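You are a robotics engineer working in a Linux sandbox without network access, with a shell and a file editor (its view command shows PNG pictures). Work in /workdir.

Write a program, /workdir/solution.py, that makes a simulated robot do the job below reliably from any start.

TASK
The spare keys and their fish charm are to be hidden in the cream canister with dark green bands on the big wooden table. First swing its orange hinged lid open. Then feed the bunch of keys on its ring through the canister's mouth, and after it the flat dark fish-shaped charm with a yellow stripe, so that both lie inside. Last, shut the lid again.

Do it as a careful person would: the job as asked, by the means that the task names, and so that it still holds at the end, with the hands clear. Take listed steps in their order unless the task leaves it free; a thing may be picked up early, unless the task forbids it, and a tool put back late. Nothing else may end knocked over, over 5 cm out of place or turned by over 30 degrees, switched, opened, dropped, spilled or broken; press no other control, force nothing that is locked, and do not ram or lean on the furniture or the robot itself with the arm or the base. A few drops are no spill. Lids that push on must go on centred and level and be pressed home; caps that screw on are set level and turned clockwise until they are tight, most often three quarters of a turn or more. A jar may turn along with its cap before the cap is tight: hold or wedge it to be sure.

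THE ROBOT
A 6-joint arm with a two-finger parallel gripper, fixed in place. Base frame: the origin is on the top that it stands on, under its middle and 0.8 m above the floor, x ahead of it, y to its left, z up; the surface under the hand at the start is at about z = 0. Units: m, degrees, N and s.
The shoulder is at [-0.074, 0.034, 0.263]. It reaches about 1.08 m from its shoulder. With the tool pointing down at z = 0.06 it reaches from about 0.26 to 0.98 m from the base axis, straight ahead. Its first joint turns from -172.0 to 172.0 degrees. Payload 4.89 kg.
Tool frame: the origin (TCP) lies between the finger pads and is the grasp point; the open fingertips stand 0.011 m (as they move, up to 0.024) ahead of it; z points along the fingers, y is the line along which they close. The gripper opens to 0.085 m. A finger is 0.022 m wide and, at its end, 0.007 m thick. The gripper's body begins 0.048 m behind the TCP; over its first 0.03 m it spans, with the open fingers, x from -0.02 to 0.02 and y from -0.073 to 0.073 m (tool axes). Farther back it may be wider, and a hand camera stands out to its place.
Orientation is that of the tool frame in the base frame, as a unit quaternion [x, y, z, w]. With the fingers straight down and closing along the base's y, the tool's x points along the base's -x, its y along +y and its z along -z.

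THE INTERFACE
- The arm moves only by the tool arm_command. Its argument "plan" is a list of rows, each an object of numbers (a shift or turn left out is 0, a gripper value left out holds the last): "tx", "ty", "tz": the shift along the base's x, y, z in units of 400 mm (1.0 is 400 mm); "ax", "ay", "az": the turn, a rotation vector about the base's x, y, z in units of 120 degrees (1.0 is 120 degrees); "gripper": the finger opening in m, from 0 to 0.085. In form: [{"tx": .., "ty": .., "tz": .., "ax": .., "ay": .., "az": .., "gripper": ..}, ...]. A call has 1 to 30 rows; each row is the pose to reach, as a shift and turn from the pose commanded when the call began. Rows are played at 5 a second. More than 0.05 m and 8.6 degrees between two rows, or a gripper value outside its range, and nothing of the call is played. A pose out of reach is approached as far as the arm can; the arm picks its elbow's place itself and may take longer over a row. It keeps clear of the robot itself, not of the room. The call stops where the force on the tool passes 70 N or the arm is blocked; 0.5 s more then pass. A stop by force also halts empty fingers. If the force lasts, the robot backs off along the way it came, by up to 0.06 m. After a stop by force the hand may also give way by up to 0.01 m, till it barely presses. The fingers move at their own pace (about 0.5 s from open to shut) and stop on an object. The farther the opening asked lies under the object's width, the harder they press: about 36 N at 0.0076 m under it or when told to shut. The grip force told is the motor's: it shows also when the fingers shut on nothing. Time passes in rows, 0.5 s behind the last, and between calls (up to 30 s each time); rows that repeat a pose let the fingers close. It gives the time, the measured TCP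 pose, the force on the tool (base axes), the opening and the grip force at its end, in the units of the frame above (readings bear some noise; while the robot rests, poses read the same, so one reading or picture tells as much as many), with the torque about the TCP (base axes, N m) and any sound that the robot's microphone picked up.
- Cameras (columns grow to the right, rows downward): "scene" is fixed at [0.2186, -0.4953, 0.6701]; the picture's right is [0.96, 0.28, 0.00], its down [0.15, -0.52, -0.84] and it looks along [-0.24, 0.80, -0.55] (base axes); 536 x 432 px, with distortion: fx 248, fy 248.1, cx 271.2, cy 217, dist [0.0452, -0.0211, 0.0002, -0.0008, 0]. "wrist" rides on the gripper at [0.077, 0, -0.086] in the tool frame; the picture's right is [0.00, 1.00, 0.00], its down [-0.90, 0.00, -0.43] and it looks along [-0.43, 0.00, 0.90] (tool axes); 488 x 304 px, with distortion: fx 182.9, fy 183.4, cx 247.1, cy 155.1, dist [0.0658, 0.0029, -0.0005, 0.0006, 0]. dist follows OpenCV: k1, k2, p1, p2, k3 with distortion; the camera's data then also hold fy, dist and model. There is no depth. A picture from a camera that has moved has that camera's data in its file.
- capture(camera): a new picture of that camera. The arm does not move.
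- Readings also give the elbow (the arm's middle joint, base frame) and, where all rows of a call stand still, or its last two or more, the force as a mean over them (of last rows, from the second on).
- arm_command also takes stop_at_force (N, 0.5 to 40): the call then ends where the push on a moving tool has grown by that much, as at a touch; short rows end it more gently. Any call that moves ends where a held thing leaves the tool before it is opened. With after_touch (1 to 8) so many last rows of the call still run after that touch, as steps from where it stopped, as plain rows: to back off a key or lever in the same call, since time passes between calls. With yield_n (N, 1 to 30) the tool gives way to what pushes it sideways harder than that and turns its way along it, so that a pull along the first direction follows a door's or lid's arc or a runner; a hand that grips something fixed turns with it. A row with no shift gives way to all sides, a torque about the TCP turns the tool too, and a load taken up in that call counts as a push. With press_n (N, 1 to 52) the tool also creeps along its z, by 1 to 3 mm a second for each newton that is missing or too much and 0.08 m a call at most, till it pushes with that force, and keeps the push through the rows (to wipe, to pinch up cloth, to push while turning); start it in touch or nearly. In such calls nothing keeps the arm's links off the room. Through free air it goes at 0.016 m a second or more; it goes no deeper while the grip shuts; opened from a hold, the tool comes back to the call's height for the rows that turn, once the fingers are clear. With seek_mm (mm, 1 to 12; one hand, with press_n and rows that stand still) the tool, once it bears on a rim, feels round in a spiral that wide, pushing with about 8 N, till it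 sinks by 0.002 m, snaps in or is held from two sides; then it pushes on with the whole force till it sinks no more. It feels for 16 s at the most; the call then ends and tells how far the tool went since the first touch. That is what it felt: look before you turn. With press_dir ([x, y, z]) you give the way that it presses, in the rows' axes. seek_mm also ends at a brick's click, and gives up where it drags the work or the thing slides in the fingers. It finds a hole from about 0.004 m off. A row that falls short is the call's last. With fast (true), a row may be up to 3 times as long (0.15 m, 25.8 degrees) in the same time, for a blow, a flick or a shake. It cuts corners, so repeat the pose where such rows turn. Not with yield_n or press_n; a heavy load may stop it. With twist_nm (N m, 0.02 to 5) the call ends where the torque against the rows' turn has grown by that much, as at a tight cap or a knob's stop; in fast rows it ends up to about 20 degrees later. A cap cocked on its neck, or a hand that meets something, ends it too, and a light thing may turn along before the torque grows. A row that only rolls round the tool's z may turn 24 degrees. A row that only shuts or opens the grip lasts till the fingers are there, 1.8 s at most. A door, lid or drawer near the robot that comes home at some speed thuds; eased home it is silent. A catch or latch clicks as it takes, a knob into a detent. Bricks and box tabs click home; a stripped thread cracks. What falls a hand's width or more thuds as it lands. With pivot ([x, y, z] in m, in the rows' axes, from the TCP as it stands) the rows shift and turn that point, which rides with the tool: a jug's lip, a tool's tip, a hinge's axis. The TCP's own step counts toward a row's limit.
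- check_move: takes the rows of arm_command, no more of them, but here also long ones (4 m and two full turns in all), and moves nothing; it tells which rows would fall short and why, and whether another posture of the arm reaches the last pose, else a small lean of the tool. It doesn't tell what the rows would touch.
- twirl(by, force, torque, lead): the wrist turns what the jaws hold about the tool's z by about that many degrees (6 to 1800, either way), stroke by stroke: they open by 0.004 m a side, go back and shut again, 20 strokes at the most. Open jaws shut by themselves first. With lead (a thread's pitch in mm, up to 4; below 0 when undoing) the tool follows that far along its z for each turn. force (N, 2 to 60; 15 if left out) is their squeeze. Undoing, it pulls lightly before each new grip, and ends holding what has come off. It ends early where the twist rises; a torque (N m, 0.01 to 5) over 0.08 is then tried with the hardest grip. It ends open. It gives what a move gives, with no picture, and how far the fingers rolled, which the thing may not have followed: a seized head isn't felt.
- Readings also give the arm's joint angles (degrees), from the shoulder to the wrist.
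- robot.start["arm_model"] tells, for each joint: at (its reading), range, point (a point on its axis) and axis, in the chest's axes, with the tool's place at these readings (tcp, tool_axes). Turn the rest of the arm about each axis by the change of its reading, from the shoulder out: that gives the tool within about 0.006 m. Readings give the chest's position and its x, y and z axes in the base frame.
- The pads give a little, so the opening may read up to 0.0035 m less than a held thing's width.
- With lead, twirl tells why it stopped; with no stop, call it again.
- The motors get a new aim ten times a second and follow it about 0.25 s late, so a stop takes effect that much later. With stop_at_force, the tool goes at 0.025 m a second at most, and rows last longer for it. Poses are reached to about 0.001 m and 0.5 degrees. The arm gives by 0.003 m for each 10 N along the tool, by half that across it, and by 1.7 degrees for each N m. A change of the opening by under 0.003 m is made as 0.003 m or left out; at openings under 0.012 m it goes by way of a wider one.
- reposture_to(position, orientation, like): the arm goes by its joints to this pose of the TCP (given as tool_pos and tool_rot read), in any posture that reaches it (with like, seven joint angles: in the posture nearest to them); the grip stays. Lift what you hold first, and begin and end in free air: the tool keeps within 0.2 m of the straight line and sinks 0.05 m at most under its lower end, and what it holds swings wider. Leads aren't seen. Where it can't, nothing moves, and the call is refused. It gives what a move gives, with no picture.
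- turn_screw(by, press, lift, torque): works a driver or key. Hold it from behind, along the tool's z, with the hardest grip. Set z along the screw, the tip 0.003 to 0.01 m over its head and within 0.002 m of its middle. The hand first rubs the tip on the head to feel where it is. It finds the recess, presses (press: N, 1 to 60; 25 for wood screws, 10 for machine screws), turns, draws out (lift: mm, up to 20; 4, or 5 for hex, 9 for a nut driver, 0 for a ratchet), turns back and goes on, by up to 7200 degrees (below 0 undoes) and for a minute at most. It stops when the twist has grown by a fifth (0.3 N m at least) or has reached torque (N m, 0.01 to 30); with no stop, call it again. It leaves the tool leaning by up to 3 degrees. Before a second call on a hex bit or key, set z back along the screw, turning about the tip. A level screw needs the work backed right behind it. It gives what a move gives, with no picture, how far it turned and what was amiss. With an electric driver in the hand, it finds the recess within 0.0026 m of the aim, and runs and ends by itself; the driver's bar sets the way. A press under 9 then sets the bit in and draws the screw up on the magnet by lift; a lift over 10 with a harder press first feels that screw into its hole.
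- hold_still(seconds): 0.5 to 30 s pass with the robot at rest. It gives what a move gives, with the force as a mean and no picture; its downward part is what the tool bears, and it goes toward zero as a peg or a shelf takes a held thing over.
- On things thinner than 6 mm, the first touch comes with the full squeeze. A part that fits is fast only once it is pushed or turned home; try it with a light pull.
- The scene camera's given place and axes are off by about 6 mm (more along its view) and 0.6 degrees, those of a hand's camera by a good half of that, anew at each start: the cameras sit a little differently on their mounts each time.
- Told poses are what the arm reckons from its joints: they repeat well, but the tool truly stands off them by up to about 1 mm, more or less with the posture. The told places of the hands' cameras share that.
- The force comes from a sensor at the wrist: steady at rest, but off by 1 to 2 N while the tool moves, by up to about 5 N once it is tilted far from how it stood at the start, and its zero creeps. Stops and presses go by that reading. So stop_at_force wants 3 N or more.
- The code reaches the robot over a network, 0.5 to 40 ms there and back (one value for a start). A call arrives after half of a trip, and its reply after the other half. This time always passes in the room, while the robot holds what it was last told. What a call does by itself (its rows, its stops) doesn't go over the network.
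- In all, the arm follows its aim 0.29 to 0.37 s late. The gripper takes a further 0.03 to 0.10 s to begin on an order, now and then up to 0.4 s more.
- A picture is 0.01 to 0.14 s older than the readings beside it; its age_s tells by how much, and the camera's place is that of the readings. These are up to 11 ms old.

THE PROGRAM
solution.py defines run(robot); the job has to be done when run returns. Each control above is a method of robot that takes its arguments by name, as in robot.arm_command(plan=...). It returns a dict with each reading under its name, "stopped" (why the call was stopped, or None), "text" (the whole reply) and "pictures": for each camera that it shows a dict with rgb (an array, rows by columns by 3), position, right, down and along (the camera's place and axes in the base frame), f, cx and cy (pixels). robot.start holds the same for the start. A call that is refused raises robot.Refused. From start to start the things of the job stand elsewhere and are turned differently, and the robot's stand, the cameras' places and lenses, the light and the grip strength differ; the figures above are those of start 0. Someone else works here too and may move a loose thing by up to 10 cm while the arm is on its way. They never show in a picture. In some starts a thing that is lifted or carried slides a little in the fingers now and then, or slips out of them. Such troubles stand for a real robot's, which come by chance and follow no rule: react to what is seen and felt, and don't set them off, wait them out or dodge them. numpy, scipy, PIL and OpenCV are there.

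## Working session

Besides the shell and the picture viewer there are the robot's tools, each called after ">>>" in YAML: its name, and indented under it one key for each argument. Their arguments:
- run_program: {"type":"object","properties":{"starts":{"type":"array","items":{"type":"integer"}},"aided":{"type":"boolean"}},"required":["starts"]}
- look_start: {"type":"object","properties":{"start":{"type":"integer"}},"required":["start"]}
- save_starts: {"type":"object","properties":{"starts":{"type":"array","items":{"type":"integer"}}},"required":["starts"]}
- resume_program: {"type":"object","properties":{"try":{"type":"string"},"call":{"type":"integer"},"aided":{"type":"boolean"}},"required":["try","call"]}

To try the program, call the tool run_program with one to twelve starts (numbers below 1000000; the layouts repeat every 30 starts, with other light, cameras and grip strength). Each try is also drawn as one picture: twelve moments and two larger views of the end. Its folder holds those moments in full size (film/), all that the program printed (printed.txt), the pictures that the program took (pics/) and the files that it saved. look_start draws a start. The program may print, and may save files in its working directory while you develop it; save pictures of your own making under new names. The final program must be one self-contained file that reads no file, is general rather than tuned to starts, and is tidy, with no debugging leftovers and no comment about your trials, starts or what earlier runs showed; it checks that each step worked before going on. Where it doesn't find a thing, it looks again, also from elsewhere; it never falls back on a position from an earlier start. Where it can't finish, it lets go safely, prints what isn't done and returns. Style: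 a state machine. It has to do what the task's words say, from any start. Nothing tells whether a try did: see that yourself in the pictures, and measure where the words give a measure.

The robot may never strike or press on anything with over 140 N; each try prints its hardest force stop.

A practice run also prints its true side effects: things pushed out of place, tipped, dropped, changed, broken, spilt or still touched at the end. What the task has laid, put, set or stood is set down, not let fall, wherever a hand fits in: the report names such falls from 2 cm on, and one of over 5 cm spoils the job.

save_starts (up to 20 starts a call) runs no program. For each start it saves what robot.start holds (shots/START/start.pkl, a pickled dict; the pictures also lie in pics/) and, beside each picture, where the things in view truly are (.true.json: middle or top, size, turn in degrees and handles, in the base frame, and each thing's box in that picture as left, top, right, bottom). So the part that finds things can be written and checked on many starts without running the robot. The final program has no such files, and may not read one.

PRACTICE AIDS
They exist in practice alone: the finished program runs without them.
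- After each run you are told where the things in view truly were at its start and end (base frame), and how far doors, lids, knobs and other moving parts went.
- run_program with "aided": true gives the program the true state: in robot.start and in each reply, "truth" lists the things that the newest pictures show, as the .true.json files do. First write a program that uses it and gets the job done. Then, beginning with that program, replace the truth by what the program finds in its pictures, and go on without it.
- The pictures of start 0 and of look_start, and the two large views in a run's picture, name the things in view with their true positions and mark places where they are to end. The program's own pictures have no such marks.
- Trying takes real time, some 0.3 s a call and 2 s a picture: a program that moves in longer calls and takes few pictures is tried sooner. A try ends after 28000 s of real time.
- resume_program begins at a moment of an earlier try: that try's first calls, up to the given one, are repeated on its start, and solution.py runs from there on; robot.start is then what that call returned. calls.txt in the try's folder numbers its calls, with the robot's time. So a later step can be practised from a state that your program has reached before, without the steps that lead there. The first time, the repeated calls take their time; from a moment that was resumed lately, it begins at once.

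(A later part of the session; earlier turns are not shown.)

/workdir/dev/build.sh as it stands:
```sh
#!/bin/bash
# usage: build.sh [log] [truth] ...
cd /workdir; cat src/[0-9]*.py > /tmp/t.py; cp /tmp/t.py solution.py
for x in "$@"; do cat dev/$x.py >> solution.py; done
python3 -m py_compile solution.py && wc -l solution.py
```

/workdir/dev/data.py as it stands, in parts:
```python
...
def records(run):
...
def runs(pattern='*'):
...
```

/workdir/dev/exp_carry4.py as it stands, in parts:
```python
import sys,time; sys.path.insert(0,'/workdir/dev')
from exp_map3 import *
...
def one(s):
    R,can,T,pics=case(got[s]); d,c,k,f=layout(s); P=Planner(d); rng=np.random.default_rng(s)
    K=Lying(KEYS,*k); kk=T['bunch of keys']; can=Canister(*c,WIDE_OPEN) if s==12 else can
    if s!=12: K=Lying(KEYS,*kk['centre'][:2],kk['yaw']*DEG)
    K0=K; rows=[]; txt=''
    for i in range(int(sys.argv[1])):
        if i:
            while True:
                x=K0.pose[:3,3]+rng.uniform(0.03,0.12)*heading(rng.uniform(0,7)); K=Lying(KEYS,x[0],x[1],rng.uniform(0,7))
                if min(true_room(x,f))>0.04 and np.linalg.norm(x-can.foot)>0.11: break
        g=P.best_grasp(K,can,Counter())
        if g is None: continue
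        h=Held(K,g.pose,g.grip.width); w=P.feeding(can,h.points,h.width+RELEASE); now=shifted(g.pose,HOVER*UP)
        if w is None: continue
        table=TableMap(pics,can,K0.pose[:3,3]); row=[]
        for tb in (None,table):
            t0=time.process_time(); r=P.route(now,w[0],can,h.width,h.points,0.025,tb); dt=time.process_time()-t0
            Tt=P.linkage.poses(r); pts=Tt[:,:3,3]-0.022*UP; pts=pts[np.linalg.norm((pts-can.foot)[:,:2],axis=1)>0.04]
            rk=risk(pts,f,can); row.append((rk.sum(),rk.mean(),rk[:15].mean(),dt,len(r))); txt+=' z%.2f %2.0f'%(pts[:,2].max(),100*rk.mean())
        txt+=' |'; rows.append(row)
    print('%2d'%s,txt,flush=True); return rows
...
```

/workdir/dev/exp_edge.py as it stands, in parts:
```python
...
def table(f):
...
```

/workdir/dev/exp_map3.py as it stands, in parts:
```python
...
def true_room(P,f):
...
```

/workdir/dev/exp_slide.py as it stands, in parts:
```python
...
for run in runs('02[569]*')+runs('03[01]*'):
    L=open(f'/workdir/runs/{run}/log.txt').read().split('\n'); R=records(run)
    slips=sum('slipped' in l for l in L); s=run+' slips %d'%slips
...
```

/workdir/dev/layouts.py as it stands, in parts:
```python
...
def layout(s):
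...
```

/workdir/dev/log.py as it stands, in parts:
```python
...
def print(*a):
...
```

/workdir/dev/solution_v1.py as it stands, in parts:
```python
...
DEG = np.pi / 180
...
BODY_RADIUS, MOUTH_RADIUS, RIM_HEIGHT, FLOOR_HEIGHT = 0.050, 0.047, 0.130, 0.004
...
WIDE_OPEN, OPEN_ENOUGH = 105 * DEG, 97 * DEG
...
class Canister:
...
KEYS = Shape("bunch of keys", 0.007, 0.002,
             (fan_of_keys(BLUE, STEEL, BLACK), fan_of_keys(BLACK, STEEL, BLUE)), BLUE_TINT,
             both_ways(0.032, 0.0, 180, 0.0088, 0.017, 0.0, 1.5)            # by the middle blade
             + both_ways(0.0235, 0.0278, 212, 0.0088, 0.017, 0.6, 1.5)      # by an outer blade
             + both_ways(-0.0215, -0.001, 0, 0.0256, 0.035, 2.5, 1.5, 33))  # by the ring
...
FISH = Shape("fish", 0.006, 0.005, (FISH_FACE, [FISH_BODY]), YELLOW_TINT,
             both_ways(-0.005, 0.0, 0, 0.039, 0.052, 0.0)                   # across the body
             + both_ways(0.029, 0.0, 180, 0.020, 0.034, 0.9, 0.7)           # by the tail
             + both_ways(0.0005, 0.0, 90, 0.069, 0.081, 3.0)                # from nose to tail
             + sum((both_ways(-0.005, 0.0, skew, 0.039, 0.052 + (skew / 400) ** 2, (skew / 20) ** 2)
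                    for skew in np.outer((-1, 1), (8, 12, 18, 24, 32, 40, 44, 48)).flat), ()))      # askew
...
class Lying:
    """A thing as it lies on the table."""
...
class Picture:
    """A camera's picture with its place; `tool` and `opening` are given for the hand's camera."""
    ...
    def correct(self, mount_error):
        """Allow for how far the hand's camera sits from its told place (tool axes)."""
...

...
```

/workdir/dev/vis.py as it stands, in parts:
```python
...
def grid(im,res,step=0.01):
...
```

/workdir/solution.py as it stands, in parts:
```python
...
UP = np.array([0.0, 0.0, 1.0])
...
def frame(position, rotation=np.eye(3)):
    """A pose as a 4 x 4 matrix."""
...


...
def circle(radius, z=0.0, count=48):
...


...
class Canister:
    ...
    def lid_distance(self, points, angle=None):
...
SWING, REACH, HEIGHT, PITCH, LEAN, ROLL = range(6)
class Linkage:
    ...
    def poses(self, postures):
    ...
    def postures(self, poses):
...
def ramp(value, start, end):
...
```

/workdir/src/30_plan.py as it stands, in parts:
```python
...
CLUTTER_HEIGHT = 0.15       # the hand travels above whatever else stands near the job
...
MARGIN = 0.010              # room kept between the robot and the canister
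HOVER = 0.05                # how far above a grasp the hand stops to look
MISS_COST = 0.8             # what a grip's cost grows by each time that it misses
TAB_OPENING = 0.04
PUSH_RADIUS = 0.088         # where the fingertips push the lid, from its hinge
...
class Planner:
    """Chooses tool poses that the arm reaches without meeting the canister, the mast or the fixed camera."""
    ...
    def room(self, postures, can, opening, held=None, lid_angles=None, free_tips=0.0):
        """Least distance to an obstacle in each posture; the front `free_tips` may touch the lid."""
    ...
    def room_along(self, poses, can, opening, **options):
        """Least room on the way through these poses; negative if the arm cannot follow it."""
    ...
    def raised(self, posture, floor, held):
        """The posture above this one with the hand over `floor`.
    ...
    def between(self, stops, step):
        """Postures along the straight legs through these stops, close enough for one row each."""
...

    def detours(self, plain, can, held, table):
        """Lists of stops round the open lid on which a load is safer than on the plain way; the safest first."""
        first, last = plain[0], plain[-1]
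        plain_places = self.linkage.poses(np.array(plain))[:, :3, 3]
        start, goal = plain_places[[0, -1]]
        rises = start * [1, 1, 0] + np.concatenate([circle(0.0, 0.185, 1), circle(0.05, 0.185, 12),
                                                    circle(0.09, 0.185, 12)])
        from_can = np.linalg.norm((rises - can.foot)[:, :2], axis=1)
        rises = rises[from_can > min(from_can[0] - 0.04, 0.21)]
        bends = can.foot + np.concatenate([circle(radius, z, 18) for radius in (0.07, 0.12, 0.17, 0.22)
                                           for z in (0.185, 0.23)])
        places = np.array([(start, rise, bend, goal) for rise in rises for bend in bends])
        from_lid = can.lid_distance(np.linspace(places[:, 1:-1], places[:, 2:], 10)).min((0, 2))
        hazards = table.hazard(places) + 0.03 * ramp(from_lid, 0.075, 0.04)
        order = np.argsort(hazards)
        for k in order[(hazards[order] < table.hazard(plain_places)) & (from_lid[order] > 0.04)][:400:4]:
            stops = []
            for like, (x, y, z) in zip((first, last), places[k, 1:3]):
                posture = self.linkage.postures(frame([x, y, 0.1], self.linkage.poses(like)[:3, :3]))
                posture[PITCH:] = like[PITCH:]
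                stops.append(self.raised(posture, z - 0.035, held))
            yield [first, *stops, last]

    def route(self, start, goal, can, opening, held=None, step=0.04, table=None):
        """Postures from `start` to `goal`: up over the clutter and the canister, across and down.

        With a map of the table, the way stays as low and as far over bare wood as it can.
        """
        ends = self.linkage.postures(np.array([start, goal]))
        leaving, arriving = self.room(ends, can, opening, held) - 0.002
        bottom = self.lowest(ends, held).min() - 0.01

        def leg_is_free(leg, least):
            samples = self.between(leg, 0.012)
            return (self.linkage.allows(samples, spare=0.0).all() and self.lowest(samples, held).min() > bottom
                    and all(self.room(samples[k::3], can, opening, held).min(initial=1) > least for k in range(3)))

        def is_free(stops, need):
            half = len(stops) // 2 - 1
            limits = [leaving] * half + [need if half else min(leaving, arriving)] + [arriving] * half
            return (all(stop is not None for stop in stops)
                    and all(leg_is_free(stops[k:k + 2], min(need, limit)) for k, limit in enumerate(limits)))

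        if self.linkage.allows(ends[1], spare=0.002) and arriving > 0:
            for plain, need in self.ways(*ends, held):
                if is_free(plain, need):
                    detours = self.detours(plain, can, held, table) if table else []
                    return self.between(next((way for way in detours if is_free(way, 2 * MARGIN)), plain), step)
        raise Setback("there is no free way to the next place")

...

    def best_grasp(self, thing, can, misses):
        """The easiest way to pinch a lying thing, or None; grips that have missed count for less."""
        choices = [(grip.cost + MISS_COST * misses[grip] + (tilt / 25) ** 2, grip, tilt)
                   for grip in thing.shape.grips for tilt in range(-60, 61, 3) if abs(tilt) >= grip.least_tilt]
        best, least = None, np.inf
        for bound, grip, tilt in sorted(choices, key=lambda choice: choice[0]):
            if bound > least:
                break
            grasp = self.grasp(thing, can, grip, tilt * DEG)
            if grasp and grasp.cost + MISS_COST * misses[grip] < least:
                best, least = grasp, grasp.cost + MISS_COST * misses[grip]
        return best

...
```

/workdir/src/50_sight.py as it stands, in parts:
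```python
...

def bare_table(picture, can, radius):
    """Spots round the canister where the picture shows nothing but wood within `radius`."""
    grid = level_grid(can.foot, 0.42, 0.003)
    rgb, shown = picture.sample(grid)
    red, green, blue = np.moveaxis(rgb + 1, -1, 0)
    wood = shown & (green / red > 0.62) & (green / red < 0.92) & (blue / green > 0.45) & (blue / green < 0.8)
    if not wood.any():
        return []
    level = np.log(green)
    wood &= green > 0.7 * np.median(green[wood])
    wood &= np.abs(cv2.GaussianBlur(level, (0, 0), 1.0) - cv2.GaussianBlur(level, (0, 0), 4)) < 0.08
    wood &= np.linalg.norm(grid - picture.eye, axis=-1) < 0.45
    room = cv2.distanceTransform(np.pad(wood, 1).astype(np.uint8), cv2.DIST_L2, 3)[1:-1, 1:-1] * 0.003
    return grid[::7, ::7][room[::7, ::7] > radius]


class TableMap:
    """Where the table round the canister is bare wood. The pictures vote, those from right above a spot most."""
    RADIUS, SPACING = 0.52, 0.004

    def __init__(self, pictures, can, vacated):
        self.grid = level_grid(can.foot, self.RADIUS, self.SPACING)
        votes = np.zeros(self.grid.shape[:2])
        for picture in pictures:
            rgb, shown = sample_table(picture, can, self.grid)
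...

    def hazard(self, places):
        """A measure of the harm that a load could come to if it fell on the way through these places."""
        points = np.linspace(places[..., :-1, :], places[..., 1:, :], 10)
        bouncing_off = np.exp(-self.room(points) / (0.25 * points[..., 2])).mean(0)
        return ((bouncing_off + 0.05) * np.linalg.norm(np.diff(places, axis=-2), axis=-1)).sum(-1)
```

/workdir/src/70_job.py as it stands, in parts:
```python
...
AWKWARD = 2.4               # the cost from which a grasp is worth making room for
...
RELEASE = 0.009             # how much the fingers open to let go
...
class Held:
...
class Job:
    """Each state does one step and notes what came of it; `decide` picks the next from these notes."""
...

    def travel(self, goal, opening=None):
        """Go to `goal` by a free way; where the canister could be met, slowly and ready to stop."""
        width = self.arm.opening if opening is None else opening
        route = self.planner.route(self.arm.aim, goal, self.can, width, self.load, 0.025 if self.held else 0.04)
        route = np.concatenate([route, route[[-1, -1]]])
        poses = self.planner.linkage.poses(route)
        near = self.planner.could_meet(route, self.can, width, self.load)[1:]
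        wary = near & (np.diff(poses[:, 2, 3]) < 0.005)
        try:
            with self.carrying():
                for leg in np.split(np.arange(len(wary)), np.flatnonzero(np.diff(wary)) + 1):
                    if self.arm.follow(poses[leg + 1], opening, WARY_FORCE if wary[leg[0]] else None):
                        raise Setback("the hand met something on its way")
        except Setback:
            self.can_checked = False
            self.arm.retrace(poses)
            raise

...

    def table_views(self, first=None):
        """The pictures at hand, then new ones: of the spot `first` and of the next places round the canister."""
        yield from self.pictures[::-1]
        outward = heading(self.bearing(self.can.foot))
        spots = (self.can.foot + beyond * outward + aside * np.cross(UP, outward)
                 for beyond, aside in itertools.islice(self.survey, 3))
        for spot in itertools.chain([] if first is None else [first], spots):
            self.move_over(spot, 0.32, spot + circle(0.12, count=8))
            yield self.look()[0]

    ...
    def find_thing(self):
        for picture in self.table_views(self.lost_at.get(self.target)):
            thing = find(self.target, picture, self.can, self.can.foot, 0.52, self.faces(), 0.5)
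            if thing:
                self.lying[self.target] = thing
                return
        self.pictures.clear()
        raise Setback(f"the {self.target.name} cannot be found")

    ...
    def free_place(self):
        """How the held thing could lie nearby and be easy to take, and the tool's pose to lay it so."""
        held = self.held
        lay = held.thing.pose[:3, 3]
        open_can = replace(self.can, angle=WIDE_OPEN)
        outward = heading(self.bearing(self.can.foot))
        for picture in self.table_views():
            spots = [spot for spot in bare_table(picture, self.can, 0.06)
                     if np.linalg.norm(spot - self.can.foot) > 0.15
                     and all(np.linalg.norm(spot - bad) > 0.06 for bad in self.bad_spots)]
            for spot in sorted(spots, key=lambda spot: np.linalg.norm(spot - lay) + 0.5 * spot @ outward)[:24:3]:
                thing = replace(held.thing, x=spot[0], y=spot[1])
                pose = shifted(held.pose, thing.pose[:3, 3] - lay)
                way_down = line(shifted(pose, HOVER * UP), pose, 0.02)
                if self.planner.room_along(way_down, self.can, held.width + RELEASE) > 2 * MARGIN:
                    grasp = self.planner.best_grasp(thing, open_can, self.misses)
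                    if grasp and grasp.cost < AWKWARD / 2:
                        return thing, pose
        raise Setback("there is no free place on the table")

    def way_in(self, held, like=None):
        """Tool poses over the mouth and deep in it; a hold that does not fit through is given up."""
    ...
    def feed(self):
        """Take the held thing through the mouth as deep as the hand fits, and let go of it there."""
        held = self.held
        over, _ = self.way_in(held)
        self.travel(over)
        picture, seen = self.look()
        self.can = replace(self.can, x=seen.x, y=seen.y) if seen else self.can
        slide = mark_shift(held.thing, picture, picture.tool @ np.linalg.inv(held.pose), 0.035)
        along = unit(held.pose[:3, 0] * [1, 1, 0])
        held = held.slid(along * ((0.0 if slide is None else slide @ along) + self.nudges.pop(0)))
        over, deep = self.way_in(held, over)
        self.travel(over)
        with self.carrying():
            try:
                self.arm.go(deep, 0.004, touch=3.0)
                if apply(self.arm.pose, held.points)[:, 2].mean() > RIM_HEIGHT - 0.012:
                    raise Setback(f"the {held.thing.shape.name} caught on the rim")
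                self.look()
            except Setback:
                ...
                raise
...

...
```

```bash
cd /workdir; python3 --version; python3 - <<'EOF'
p='src/50_sight.py'; s=open(p).read()
a=s.index("def bare_table"); b=s.index("class TableMap")
s=s[:a]+s[b:]
s=s.replace('''    def hazard(self, places):''','''    def spots(self, room):
        """Spots with at least this much bare table round them."""
        coarse = self.grid[::6, ::6]
        return coarse[self.room(coarse) > room]

    def hazard(self, places):''')
open(p,'w').write(s)
p='src/70_job.py'; s=open(p).read()
def rep(a,b):
    global s
    assert s.count(a)==1,a
    s=s.replace(a,b)
rep('''    def travel(self, goal, opening=None):''','''    def travel(self, goal, opening=None, table=None):''')
rep('''        route = self.planner.route(self.arm.aim, goal, self.can, width, self.load, 0.025 if self.held else 0.04)
''','''        route = self.planner.route(self.arm.aim, goal, self.can, width, self.load, table)
''')
rep('''    def table_views(self, first=None):
        """The pictures at hand, then new ones: of the spot `first` and of the next places round the canister."""
        yield from self.pictures[::-1]
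''','''    def table_views(self, first=None):
        """New pictures, one by one: of the spot `first` and of the next places round the canister."""
''')
rep('''        for picture in self.table_views(self.lost_at.get(self.target)):
''','''        for picture in itertools.chain(self.pictures[::-1], self.table_views(self.lost_at.get(self.target))):
''')
rep('''        for picture in self.table_views():
            spots = [spot for spot in bare_table(picture, self.can, 0.06)
''','''        for pictures in itertools.accumulate(([view] for view in self.table_views()), initial=self.pictures):
            spots = [spot for spot in TableMap(pictures, self.can, lay).spots(0.065)
''')
rep('''[:24:3]:''','''[:60:3]:''')
rep('''        over, _ = self.way_in(held)
        self.travel(over)
''','''        over, _ = self.way_in(held)
        from_table = self.arm.pose[2, 3] < RIM_HEIGHT
        self.travel(over, table=TableMap(self.pictures, self.can, held.thing.pose[:3, 3]) if from_table else None)
''')
open(p,'w').write(s)
p='src/30_plan.py'; s=open(p).read()
rep('''held=None, step=0.04, table=None):''','''held=None, table=None):''')
rep('''                    return self.between(next((way for way in detours if is_free(way, 2 * MARGIN)), plain), step)
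''','''                    stops = next((detour for detour in detours if is_free(detour, 2 * MARGIN)), plain)
                    return self.between(stops, 0.04 if held is None else 0.025)
''')
open(p,'w').write(s)
EOF
dev/build.sh; sed -i 's/h.points,0.025,tb)/h.points,tb)/' dev/exp_carry4.py
cat > dev/exp_aside.py <<'EOF'
# replay the choice of a free place from logged pictures
import sys,time,re; sys.path.insert(0,'/workdir/dev')
from exp_map3 import *
import importlib.util
sp=importlib.util.spec_from_file_location('v1','/workdir/dev/solution_v1.py'); v1=importlib.util.module_from_spec(sp); sys.modules['v1']=v1; sp.loader.exec_module(v1)
for run in [r for r in runs() if r[:3]>='022']:
    L=open(f'/workdir/runs/{run}/log.txt').read()
    if '== set_aside' not in L: continue
    n=int(re.findall(r'pic (\d+) eye',L[:L.index('== set_aside')])[-1]); R=[r for r in records(run) if r['n']<=n]
    if 'can' not in R[-1]: continue
    s=int(run.split('start')[1])%30; d,c,k,f=layout(s); can=Canister(*R[-1]['can'])
    last=max([i for i,r in enumerate(R) if r['held']] or [-1]); shape=KEYS if 'keys' in R[-1]['target'] else FISH
    tt=R[-1]['known'][NAMES[shape.name]]; th=Lying(shape,*tt['centre'][:2],tt['yaw']*DEG); out=[]
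    for M in (v1,t):
        J=M.Job.__new__(M.Job); J.planner=M.Planner(d); J.can=M.Canister(*R[-1]['can']); J.misses=Counter(); J.bad_spots=[]
        J.pictures=[M.Picture(r['shot'],r['tool'],r['opening']).correct(R[-1]['mount']) for r in R[last+1:]]
        T=M.Lying(M.KEYS if shape is KEYS else M.FISH,th.x,th.y,th.yaw); g=J.planner.best_grasp(T,J.can,Counter())
        if g is None: out.append('nograsp'); continue
        J.held=M.Held(T,g.pose,g.grip.width); J.table_views=(lambda first=None:J.pictures[::-1]) if M is v1 else (lambda first=None:[])
        t0=time.process_time()
        try:
            a,pose=J.free_place(); out.append('moved %.2f can %.2f true room %.3f cost %.1f (%.1fs)'%(np.hypot(a.x-T.x,a.y-T.y),np.hypot(a.x-can.x,a.y-can.y),min(true_room(a.pose[:3,3],f)),J.planner.best_grasp(a,replace(J.can,angle=WIDE_OPEN),Counter()).cost,time.process_time()-t0))
        except M.Setback as e: out.append('NONE (%.1fs)'%(time.process_time()-t0))
    print(run,s,shape.name[:5],len(R[last+1:]),' | '.join(out),flush=True)
EOF
python3 dev/exp_aside.py
```

```text
Python 3.13.15
1657 solution.py
022_start16 16 fish 5 moved 0.10 can 0.16 true room 0.127 cost 0.8 (0.2s) | moved 0.12 can 0.16 true room 0.124 cost 0.1 (0.5s)
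022_start17 17 fish 5 moved 0.12 can 0.19 true room 0.105 cost 0.4 (0.4s) | moved 0.12 can 0.17 true room 0.125 cost 0.4 (4.1s)
022_start21 21 fish 9 moved 0.31 can 0.21 true room 0.097 cost 0.0 (0.1s) | NONE (0.2s)
022_start27 27 fish 9 moved 0.12 can 0.18 true room 0.108 cost 0.4 (0.3s) | moved 0.10 can 0.18 true room 0.108 cost 1.1 (0.6s)
023_start46 16 fish 5 NONE (0.7s) | moved 0.12 can 0.16 true room 0.123 cost 0.1 (0.6s)
023_start57 27 fish 5 NONE (0.1s) | moved 0.35 can 0.24 true room 0.088 cost 0.0 (0.1s)
023_start58 28 fish 7 moved 0.11 can 0.21 true room 0.096 cost 1.1 (0.9s) | moved 0.06 can 0.16 true room 0.108 cost 0.8 (1.6s)
025_start62 2 fish 8 moved 0.10 can 0.17 true room 0.138 cost 0.0 (0.1s) | moved 0.10 can 0.18 true room 0.133 cost 0.0 (4.3s)
025_start63 3 fish 5 moved 0.33 can 0.19 true room 0.096 cost 0.0 (0.1s) | moved 0.27 can 0.16 true room 0.090 cost 0.0 (0.1s)
025_start76 16 fish 5 moved 0.11 can 0.18 true room 0.109 cost 0.2 (0.1s) | moved 0.09 can 0.19 true room 0.102 cost 1.1 (0.8s)
025_start87 27 fish 5 NONE (0.2s) | moved 0.13 can 0.16 true room 0.118 cost 0.0 (0.1s)
026_start64 4 fish 5 moved 0.09 can 0.20 true room 0.104 cost 0.9 (0.7s) | moved 0.09 can 0.19 true room 0.112 cost 0.9 (4.0s)
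026_start65 5 fish 5 moved 0.42 can 0.21 true room 0.074 cost 0.0 (0.6s) | moved 0.14 can 0.19 true room 0.107 cost 0.2 (6.1s)
029_start77 17 fish 5 moved 0.29 can 0.16 true room 0.065 cost 0.0 (0.1s) | moved 0.12 can 0.17 true room 0.126 cost 0.4 (3.8s)
029_start84 24 fish 5 NONE (0.1s) | moved 0.30 can 0.19 true room 0.081 cost 0.0 (0.1s)
029_start88 28 fish 7 moved 0.11 can 0.21 true room 0.133 cost 0.7 (0.4s) | moved 0.06 can 0.16 true room 0.105 cost 0.9 (1.6s)
030_start63 3 fish 5 moved 0.33 can 0.19 true room 0.096 cost 0.0 (0.1s) | moved 0.36 can 0.23 true room 0.076 cost 0.0 (0.1s)
030_start76 16 fish 5 moved 0.11 can 0.18 true room 0.109 cost 0.2 (0.1s) | moved 0.09 can 0.19 true room 0.102 cost 1.1 (0.7s)
030_start84 24 fish 5 NONE (0.1s) | moved 0.30 can 0.19 true room 0.081 cost 0.0 (0.1s)
030_start88 28 fish 7 moved 0.11 can 0.21 true room 0.133 cost 0.6 (0.5s) | moved 0.06 can 0.16 true room 0.105 cost 0.9 (1.0s)
031_start92 2 fish 5 moved 0.32 can 0.19 true room 0.092 cost 0.0 (0.1s) | moved 0.34 can 0.20 true room 0.084 cost 0.0 (0.1s)
031_start93 3 fish 5 moved 0.34 can 0.21 true room 0.075 cost 0.0 (0.1s) | moved 0.28 can 0.16 true room 0.073 cost 0.0 (0.1s)
031_start94 4 fish 5 moved 0.22 can 0.17 true room 0.141 cost 0.0 (0.0s) | moved 0.11 can 0.17 true room 0.129 cost 0.0 (1.5s)
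031_start95 5 fish 5 moved 0.14 can 0.21 true room 0.098 cost 0.5 (0.8s) | moved 0.11 can 0.19 true room 0.125 cost 0.8 (5.1s)
034_start202 22 fish 8 moved 0.26 can 0.17 true room 0.088 cost 0.0 (0.1s) | moved 0.30 can 0.19 true room 0.107 cost 0.0 (3.9s)
```

```bash
cd /workdir; python3 - <<'EOF'
p='src/30_plan.py'; s=open(p).read()
def rep(a,b):
    global s
    assert s.count(a)==1,a
    s=s.replace(a,b)
old=s[s.index("    def detours(self"):s.index("    def route(self")]
rep(old,'''    def detours(self, plain, can, held, table):
        """Lists of stops on which a load is safer than on the plain way to the mouth; the safest first.

        Each rises to a spot near the start and goes on by a bend that takes it round the open lid.
        """
        plain_poses = self.linkage.poses(np.array(plain))
        start, goal = plain_poses[[0, -1], :3, 3]
        level = CLUTTER_HEIGHT + HANGING
        rises = start * [1, 1, 0] + np.concatenate([[level * UP], circle(0.05, level, 12), circle(0.09, level, 12)])
        from_can = np.linalg.norm((rises - can.foot)[:, :2], axis=1)
        bends = can.foot + np.concatenate([circle(radius, z, 18) for radius in (0.07, 0.12, 0.17, 0.22)
                                           for z in (level, level + 0.045)])
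        places = np.array([(start, rise, bend, goal) for rise in rises[from_can > min(from_can[0] - 0.04, 0.21)]
                           for bend in bends])
        from_lid = can.lid_distance(np.linspace(places[:, 1:-1], places[:, 2:], 10)).min((0, 2))
        hazards = table.hazard(places) + 0.03 * ramp(from_lid, 0.075, 0.04)
        safer = (hazards < table.hazard(plain_poses[:, :3, 3])) & (from_lid > 0.04)
        for _, rise, bend, _ in places[safer][np.argsort(hazards[safer])][:400:4]:
            stops = []
            for end, (x, y, z) in ((0, rise), (-1, bend)):
                below = self.linkage.postures(frame([x, y, 0.1], plain_poses[end, :3, :3]))
                below[PITCH:] = plain[end][PITCH:]
                stops.append(self.raised(below, z - HANGING, held))
            yield [plain[0], *stops, plain[-1]]

''')
rep('''HOVER = 0.05                # how far above a grasp the hand stops to look
''','''HOVER = 0.05                # how far above a grasp the hand stops to look
HANGING = 0.035             # how far under the TCP a held thing reaches
''')
rep('''    def best_grasp(self, thing, can, misses):
        """The easiest way to pinch a lying thing, or None; grips that have missed count for less."""''','''    def best_grasp(self, thing, can, misses, limit=np.inf):
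        """The easiest way to pinch a lying thing, if one costs under `limit`; grips that have missed cost more."""''')
rep("best, least = None, np.inf","best, least = None, limit")
open(p,'w').write(s)
p='src/70_job.py'; s=open(p).read()
rep('''                if self.planner.room_along(way_down, self.can, held.width + RELEASE) > 2 * MARGIN:
                    grasp = self.planner.best_grasp(thing, open_can, self.misses)
                    if grasp and grasp.cost < AWKWARD / 2:
                        return thing, pose
''','''                if (self.planner.room_along(way_down, self.can, held.width + RELEASE) > 2 * MARGIN
                        and self.planner.best_grasp(thing, open_can, Counter(), AWKWARD / 2)):
                    return thing, pose
''')
open(p,'w').write(s)
EOF
dev/build.sh; python3 dev/exp_aside.py | cut -d'|' -f2; python3 dev/exp_carry4.py 1 | tail -18; awk 'length>120' solution.py
```

```text
1659 solution.py
 moved 0.12 can 0.16 true room 0.124 cost 0.1 (0.3s)
 moved 0.12 can 0.17 true room 0.125 cost 0.4 (1.5s)
 NONE (0.2s)
 moved 0.10 can 0.18 true room 0.108 cost 1.1 (0.6s)
 moved 0.12 can 0.16 true room 0.123 cost 0.1 (0.3s)
 moved 0.35 can 0.24 true room 0.088 cost 0.0 (0.1s)
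 moved 0.06 can 0.16 true room 0.108 cost 0.8 (1.2s)
 moved 0.10 can 0.18 true room 0.133 cost 0.0 (1.6s)
 moved 0.27 can 0.16 true room 0.090 cost 0.0 (0.1s)
 moved 0.09 can 0.19 true room 0.102 cost 1.1 (0.9s)
 moved 0.13 can 0.16 true room 0.118 cost 0.0 (0.1s)
 moved 0.09 can 0.19 true room 0.112 cost 0.9 (1.4s)
 moved 0.14 can 0.19 true room 0.107 cost 0.2 (1.6s)
 moved 0.12 can 0.17 true room 0.126 cost 0.4 (1.2s)
 moved 0.30 can 0.19 true room 0.081 cost 0.0 (0.1s)
 moved 0.06 can 0.16 true room 0.105 cost 0.9 (1.1s)
 moved 0.36 can 0.23 true room 0.076 cost 0.0 (0.1s)
 moved 0.09 can 0.19 true room 0.102 cost 1.1 (0.6s)
 moved 0.30 can 0.19 true room 0.081 cost 0.0 (0.1s)
 moved 0.06 can 0.16 true room 0.105 cost 0.9 (1.0s)
 moved 0.34 can 0.20 true room 0.084 cost 0.0 (0.1s)
 moved 0.28 can 0.16 true room 0.073 cost 0.0 (0.1s)
 moved 0.11 can 0.17 true room 0.129 cost 0.0 (0.7s)
 moved 0.11 can 0.19 true room 0.125 cost 0.8 (1.1s)
 moved 0.30 can 0.19 true room 0.107 cost 0.0 (1.6s)
22  z0.18  6 z0.18  2 |
24  z0.17  4 z0.16  1 |
25  z0.28  5 z0.17  1 |
26  z0.28  9 z0.20  2 |
27  z0.17  1 z0.17  0 |
28  z0.25  4 z0.16  2 |
29  z0.17  5 z0.17  3 |
[[ 1.1443  0.5112]
 [ 0.0521  0.021 ]
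 [ 0.0547  0.0198]
 [ 0.0463  0.1301]
 [27.0667 27.8667]]
nan
[[ 5.5388  2.7115]
 [ 0.339   0.1522]
 [ 0.339   0.1522]
 [ 0.2203  0.8555]
 [42.     41.    ]]
numpy/_core/fromnumeric.py:3860: RuntimeWarning: Mean of empty slice.
  return _methods._mean(a, axis=axis, dtype=dtype,
numpy/_core/_methods.py:144: RuntimeWarning: invalid value encountered in scalar divide
  ret = ret.dtype.type(ret / rcount)
```

```bash
cd /workdir; dev/build.sh log
```

```text
1734 solution.py
```

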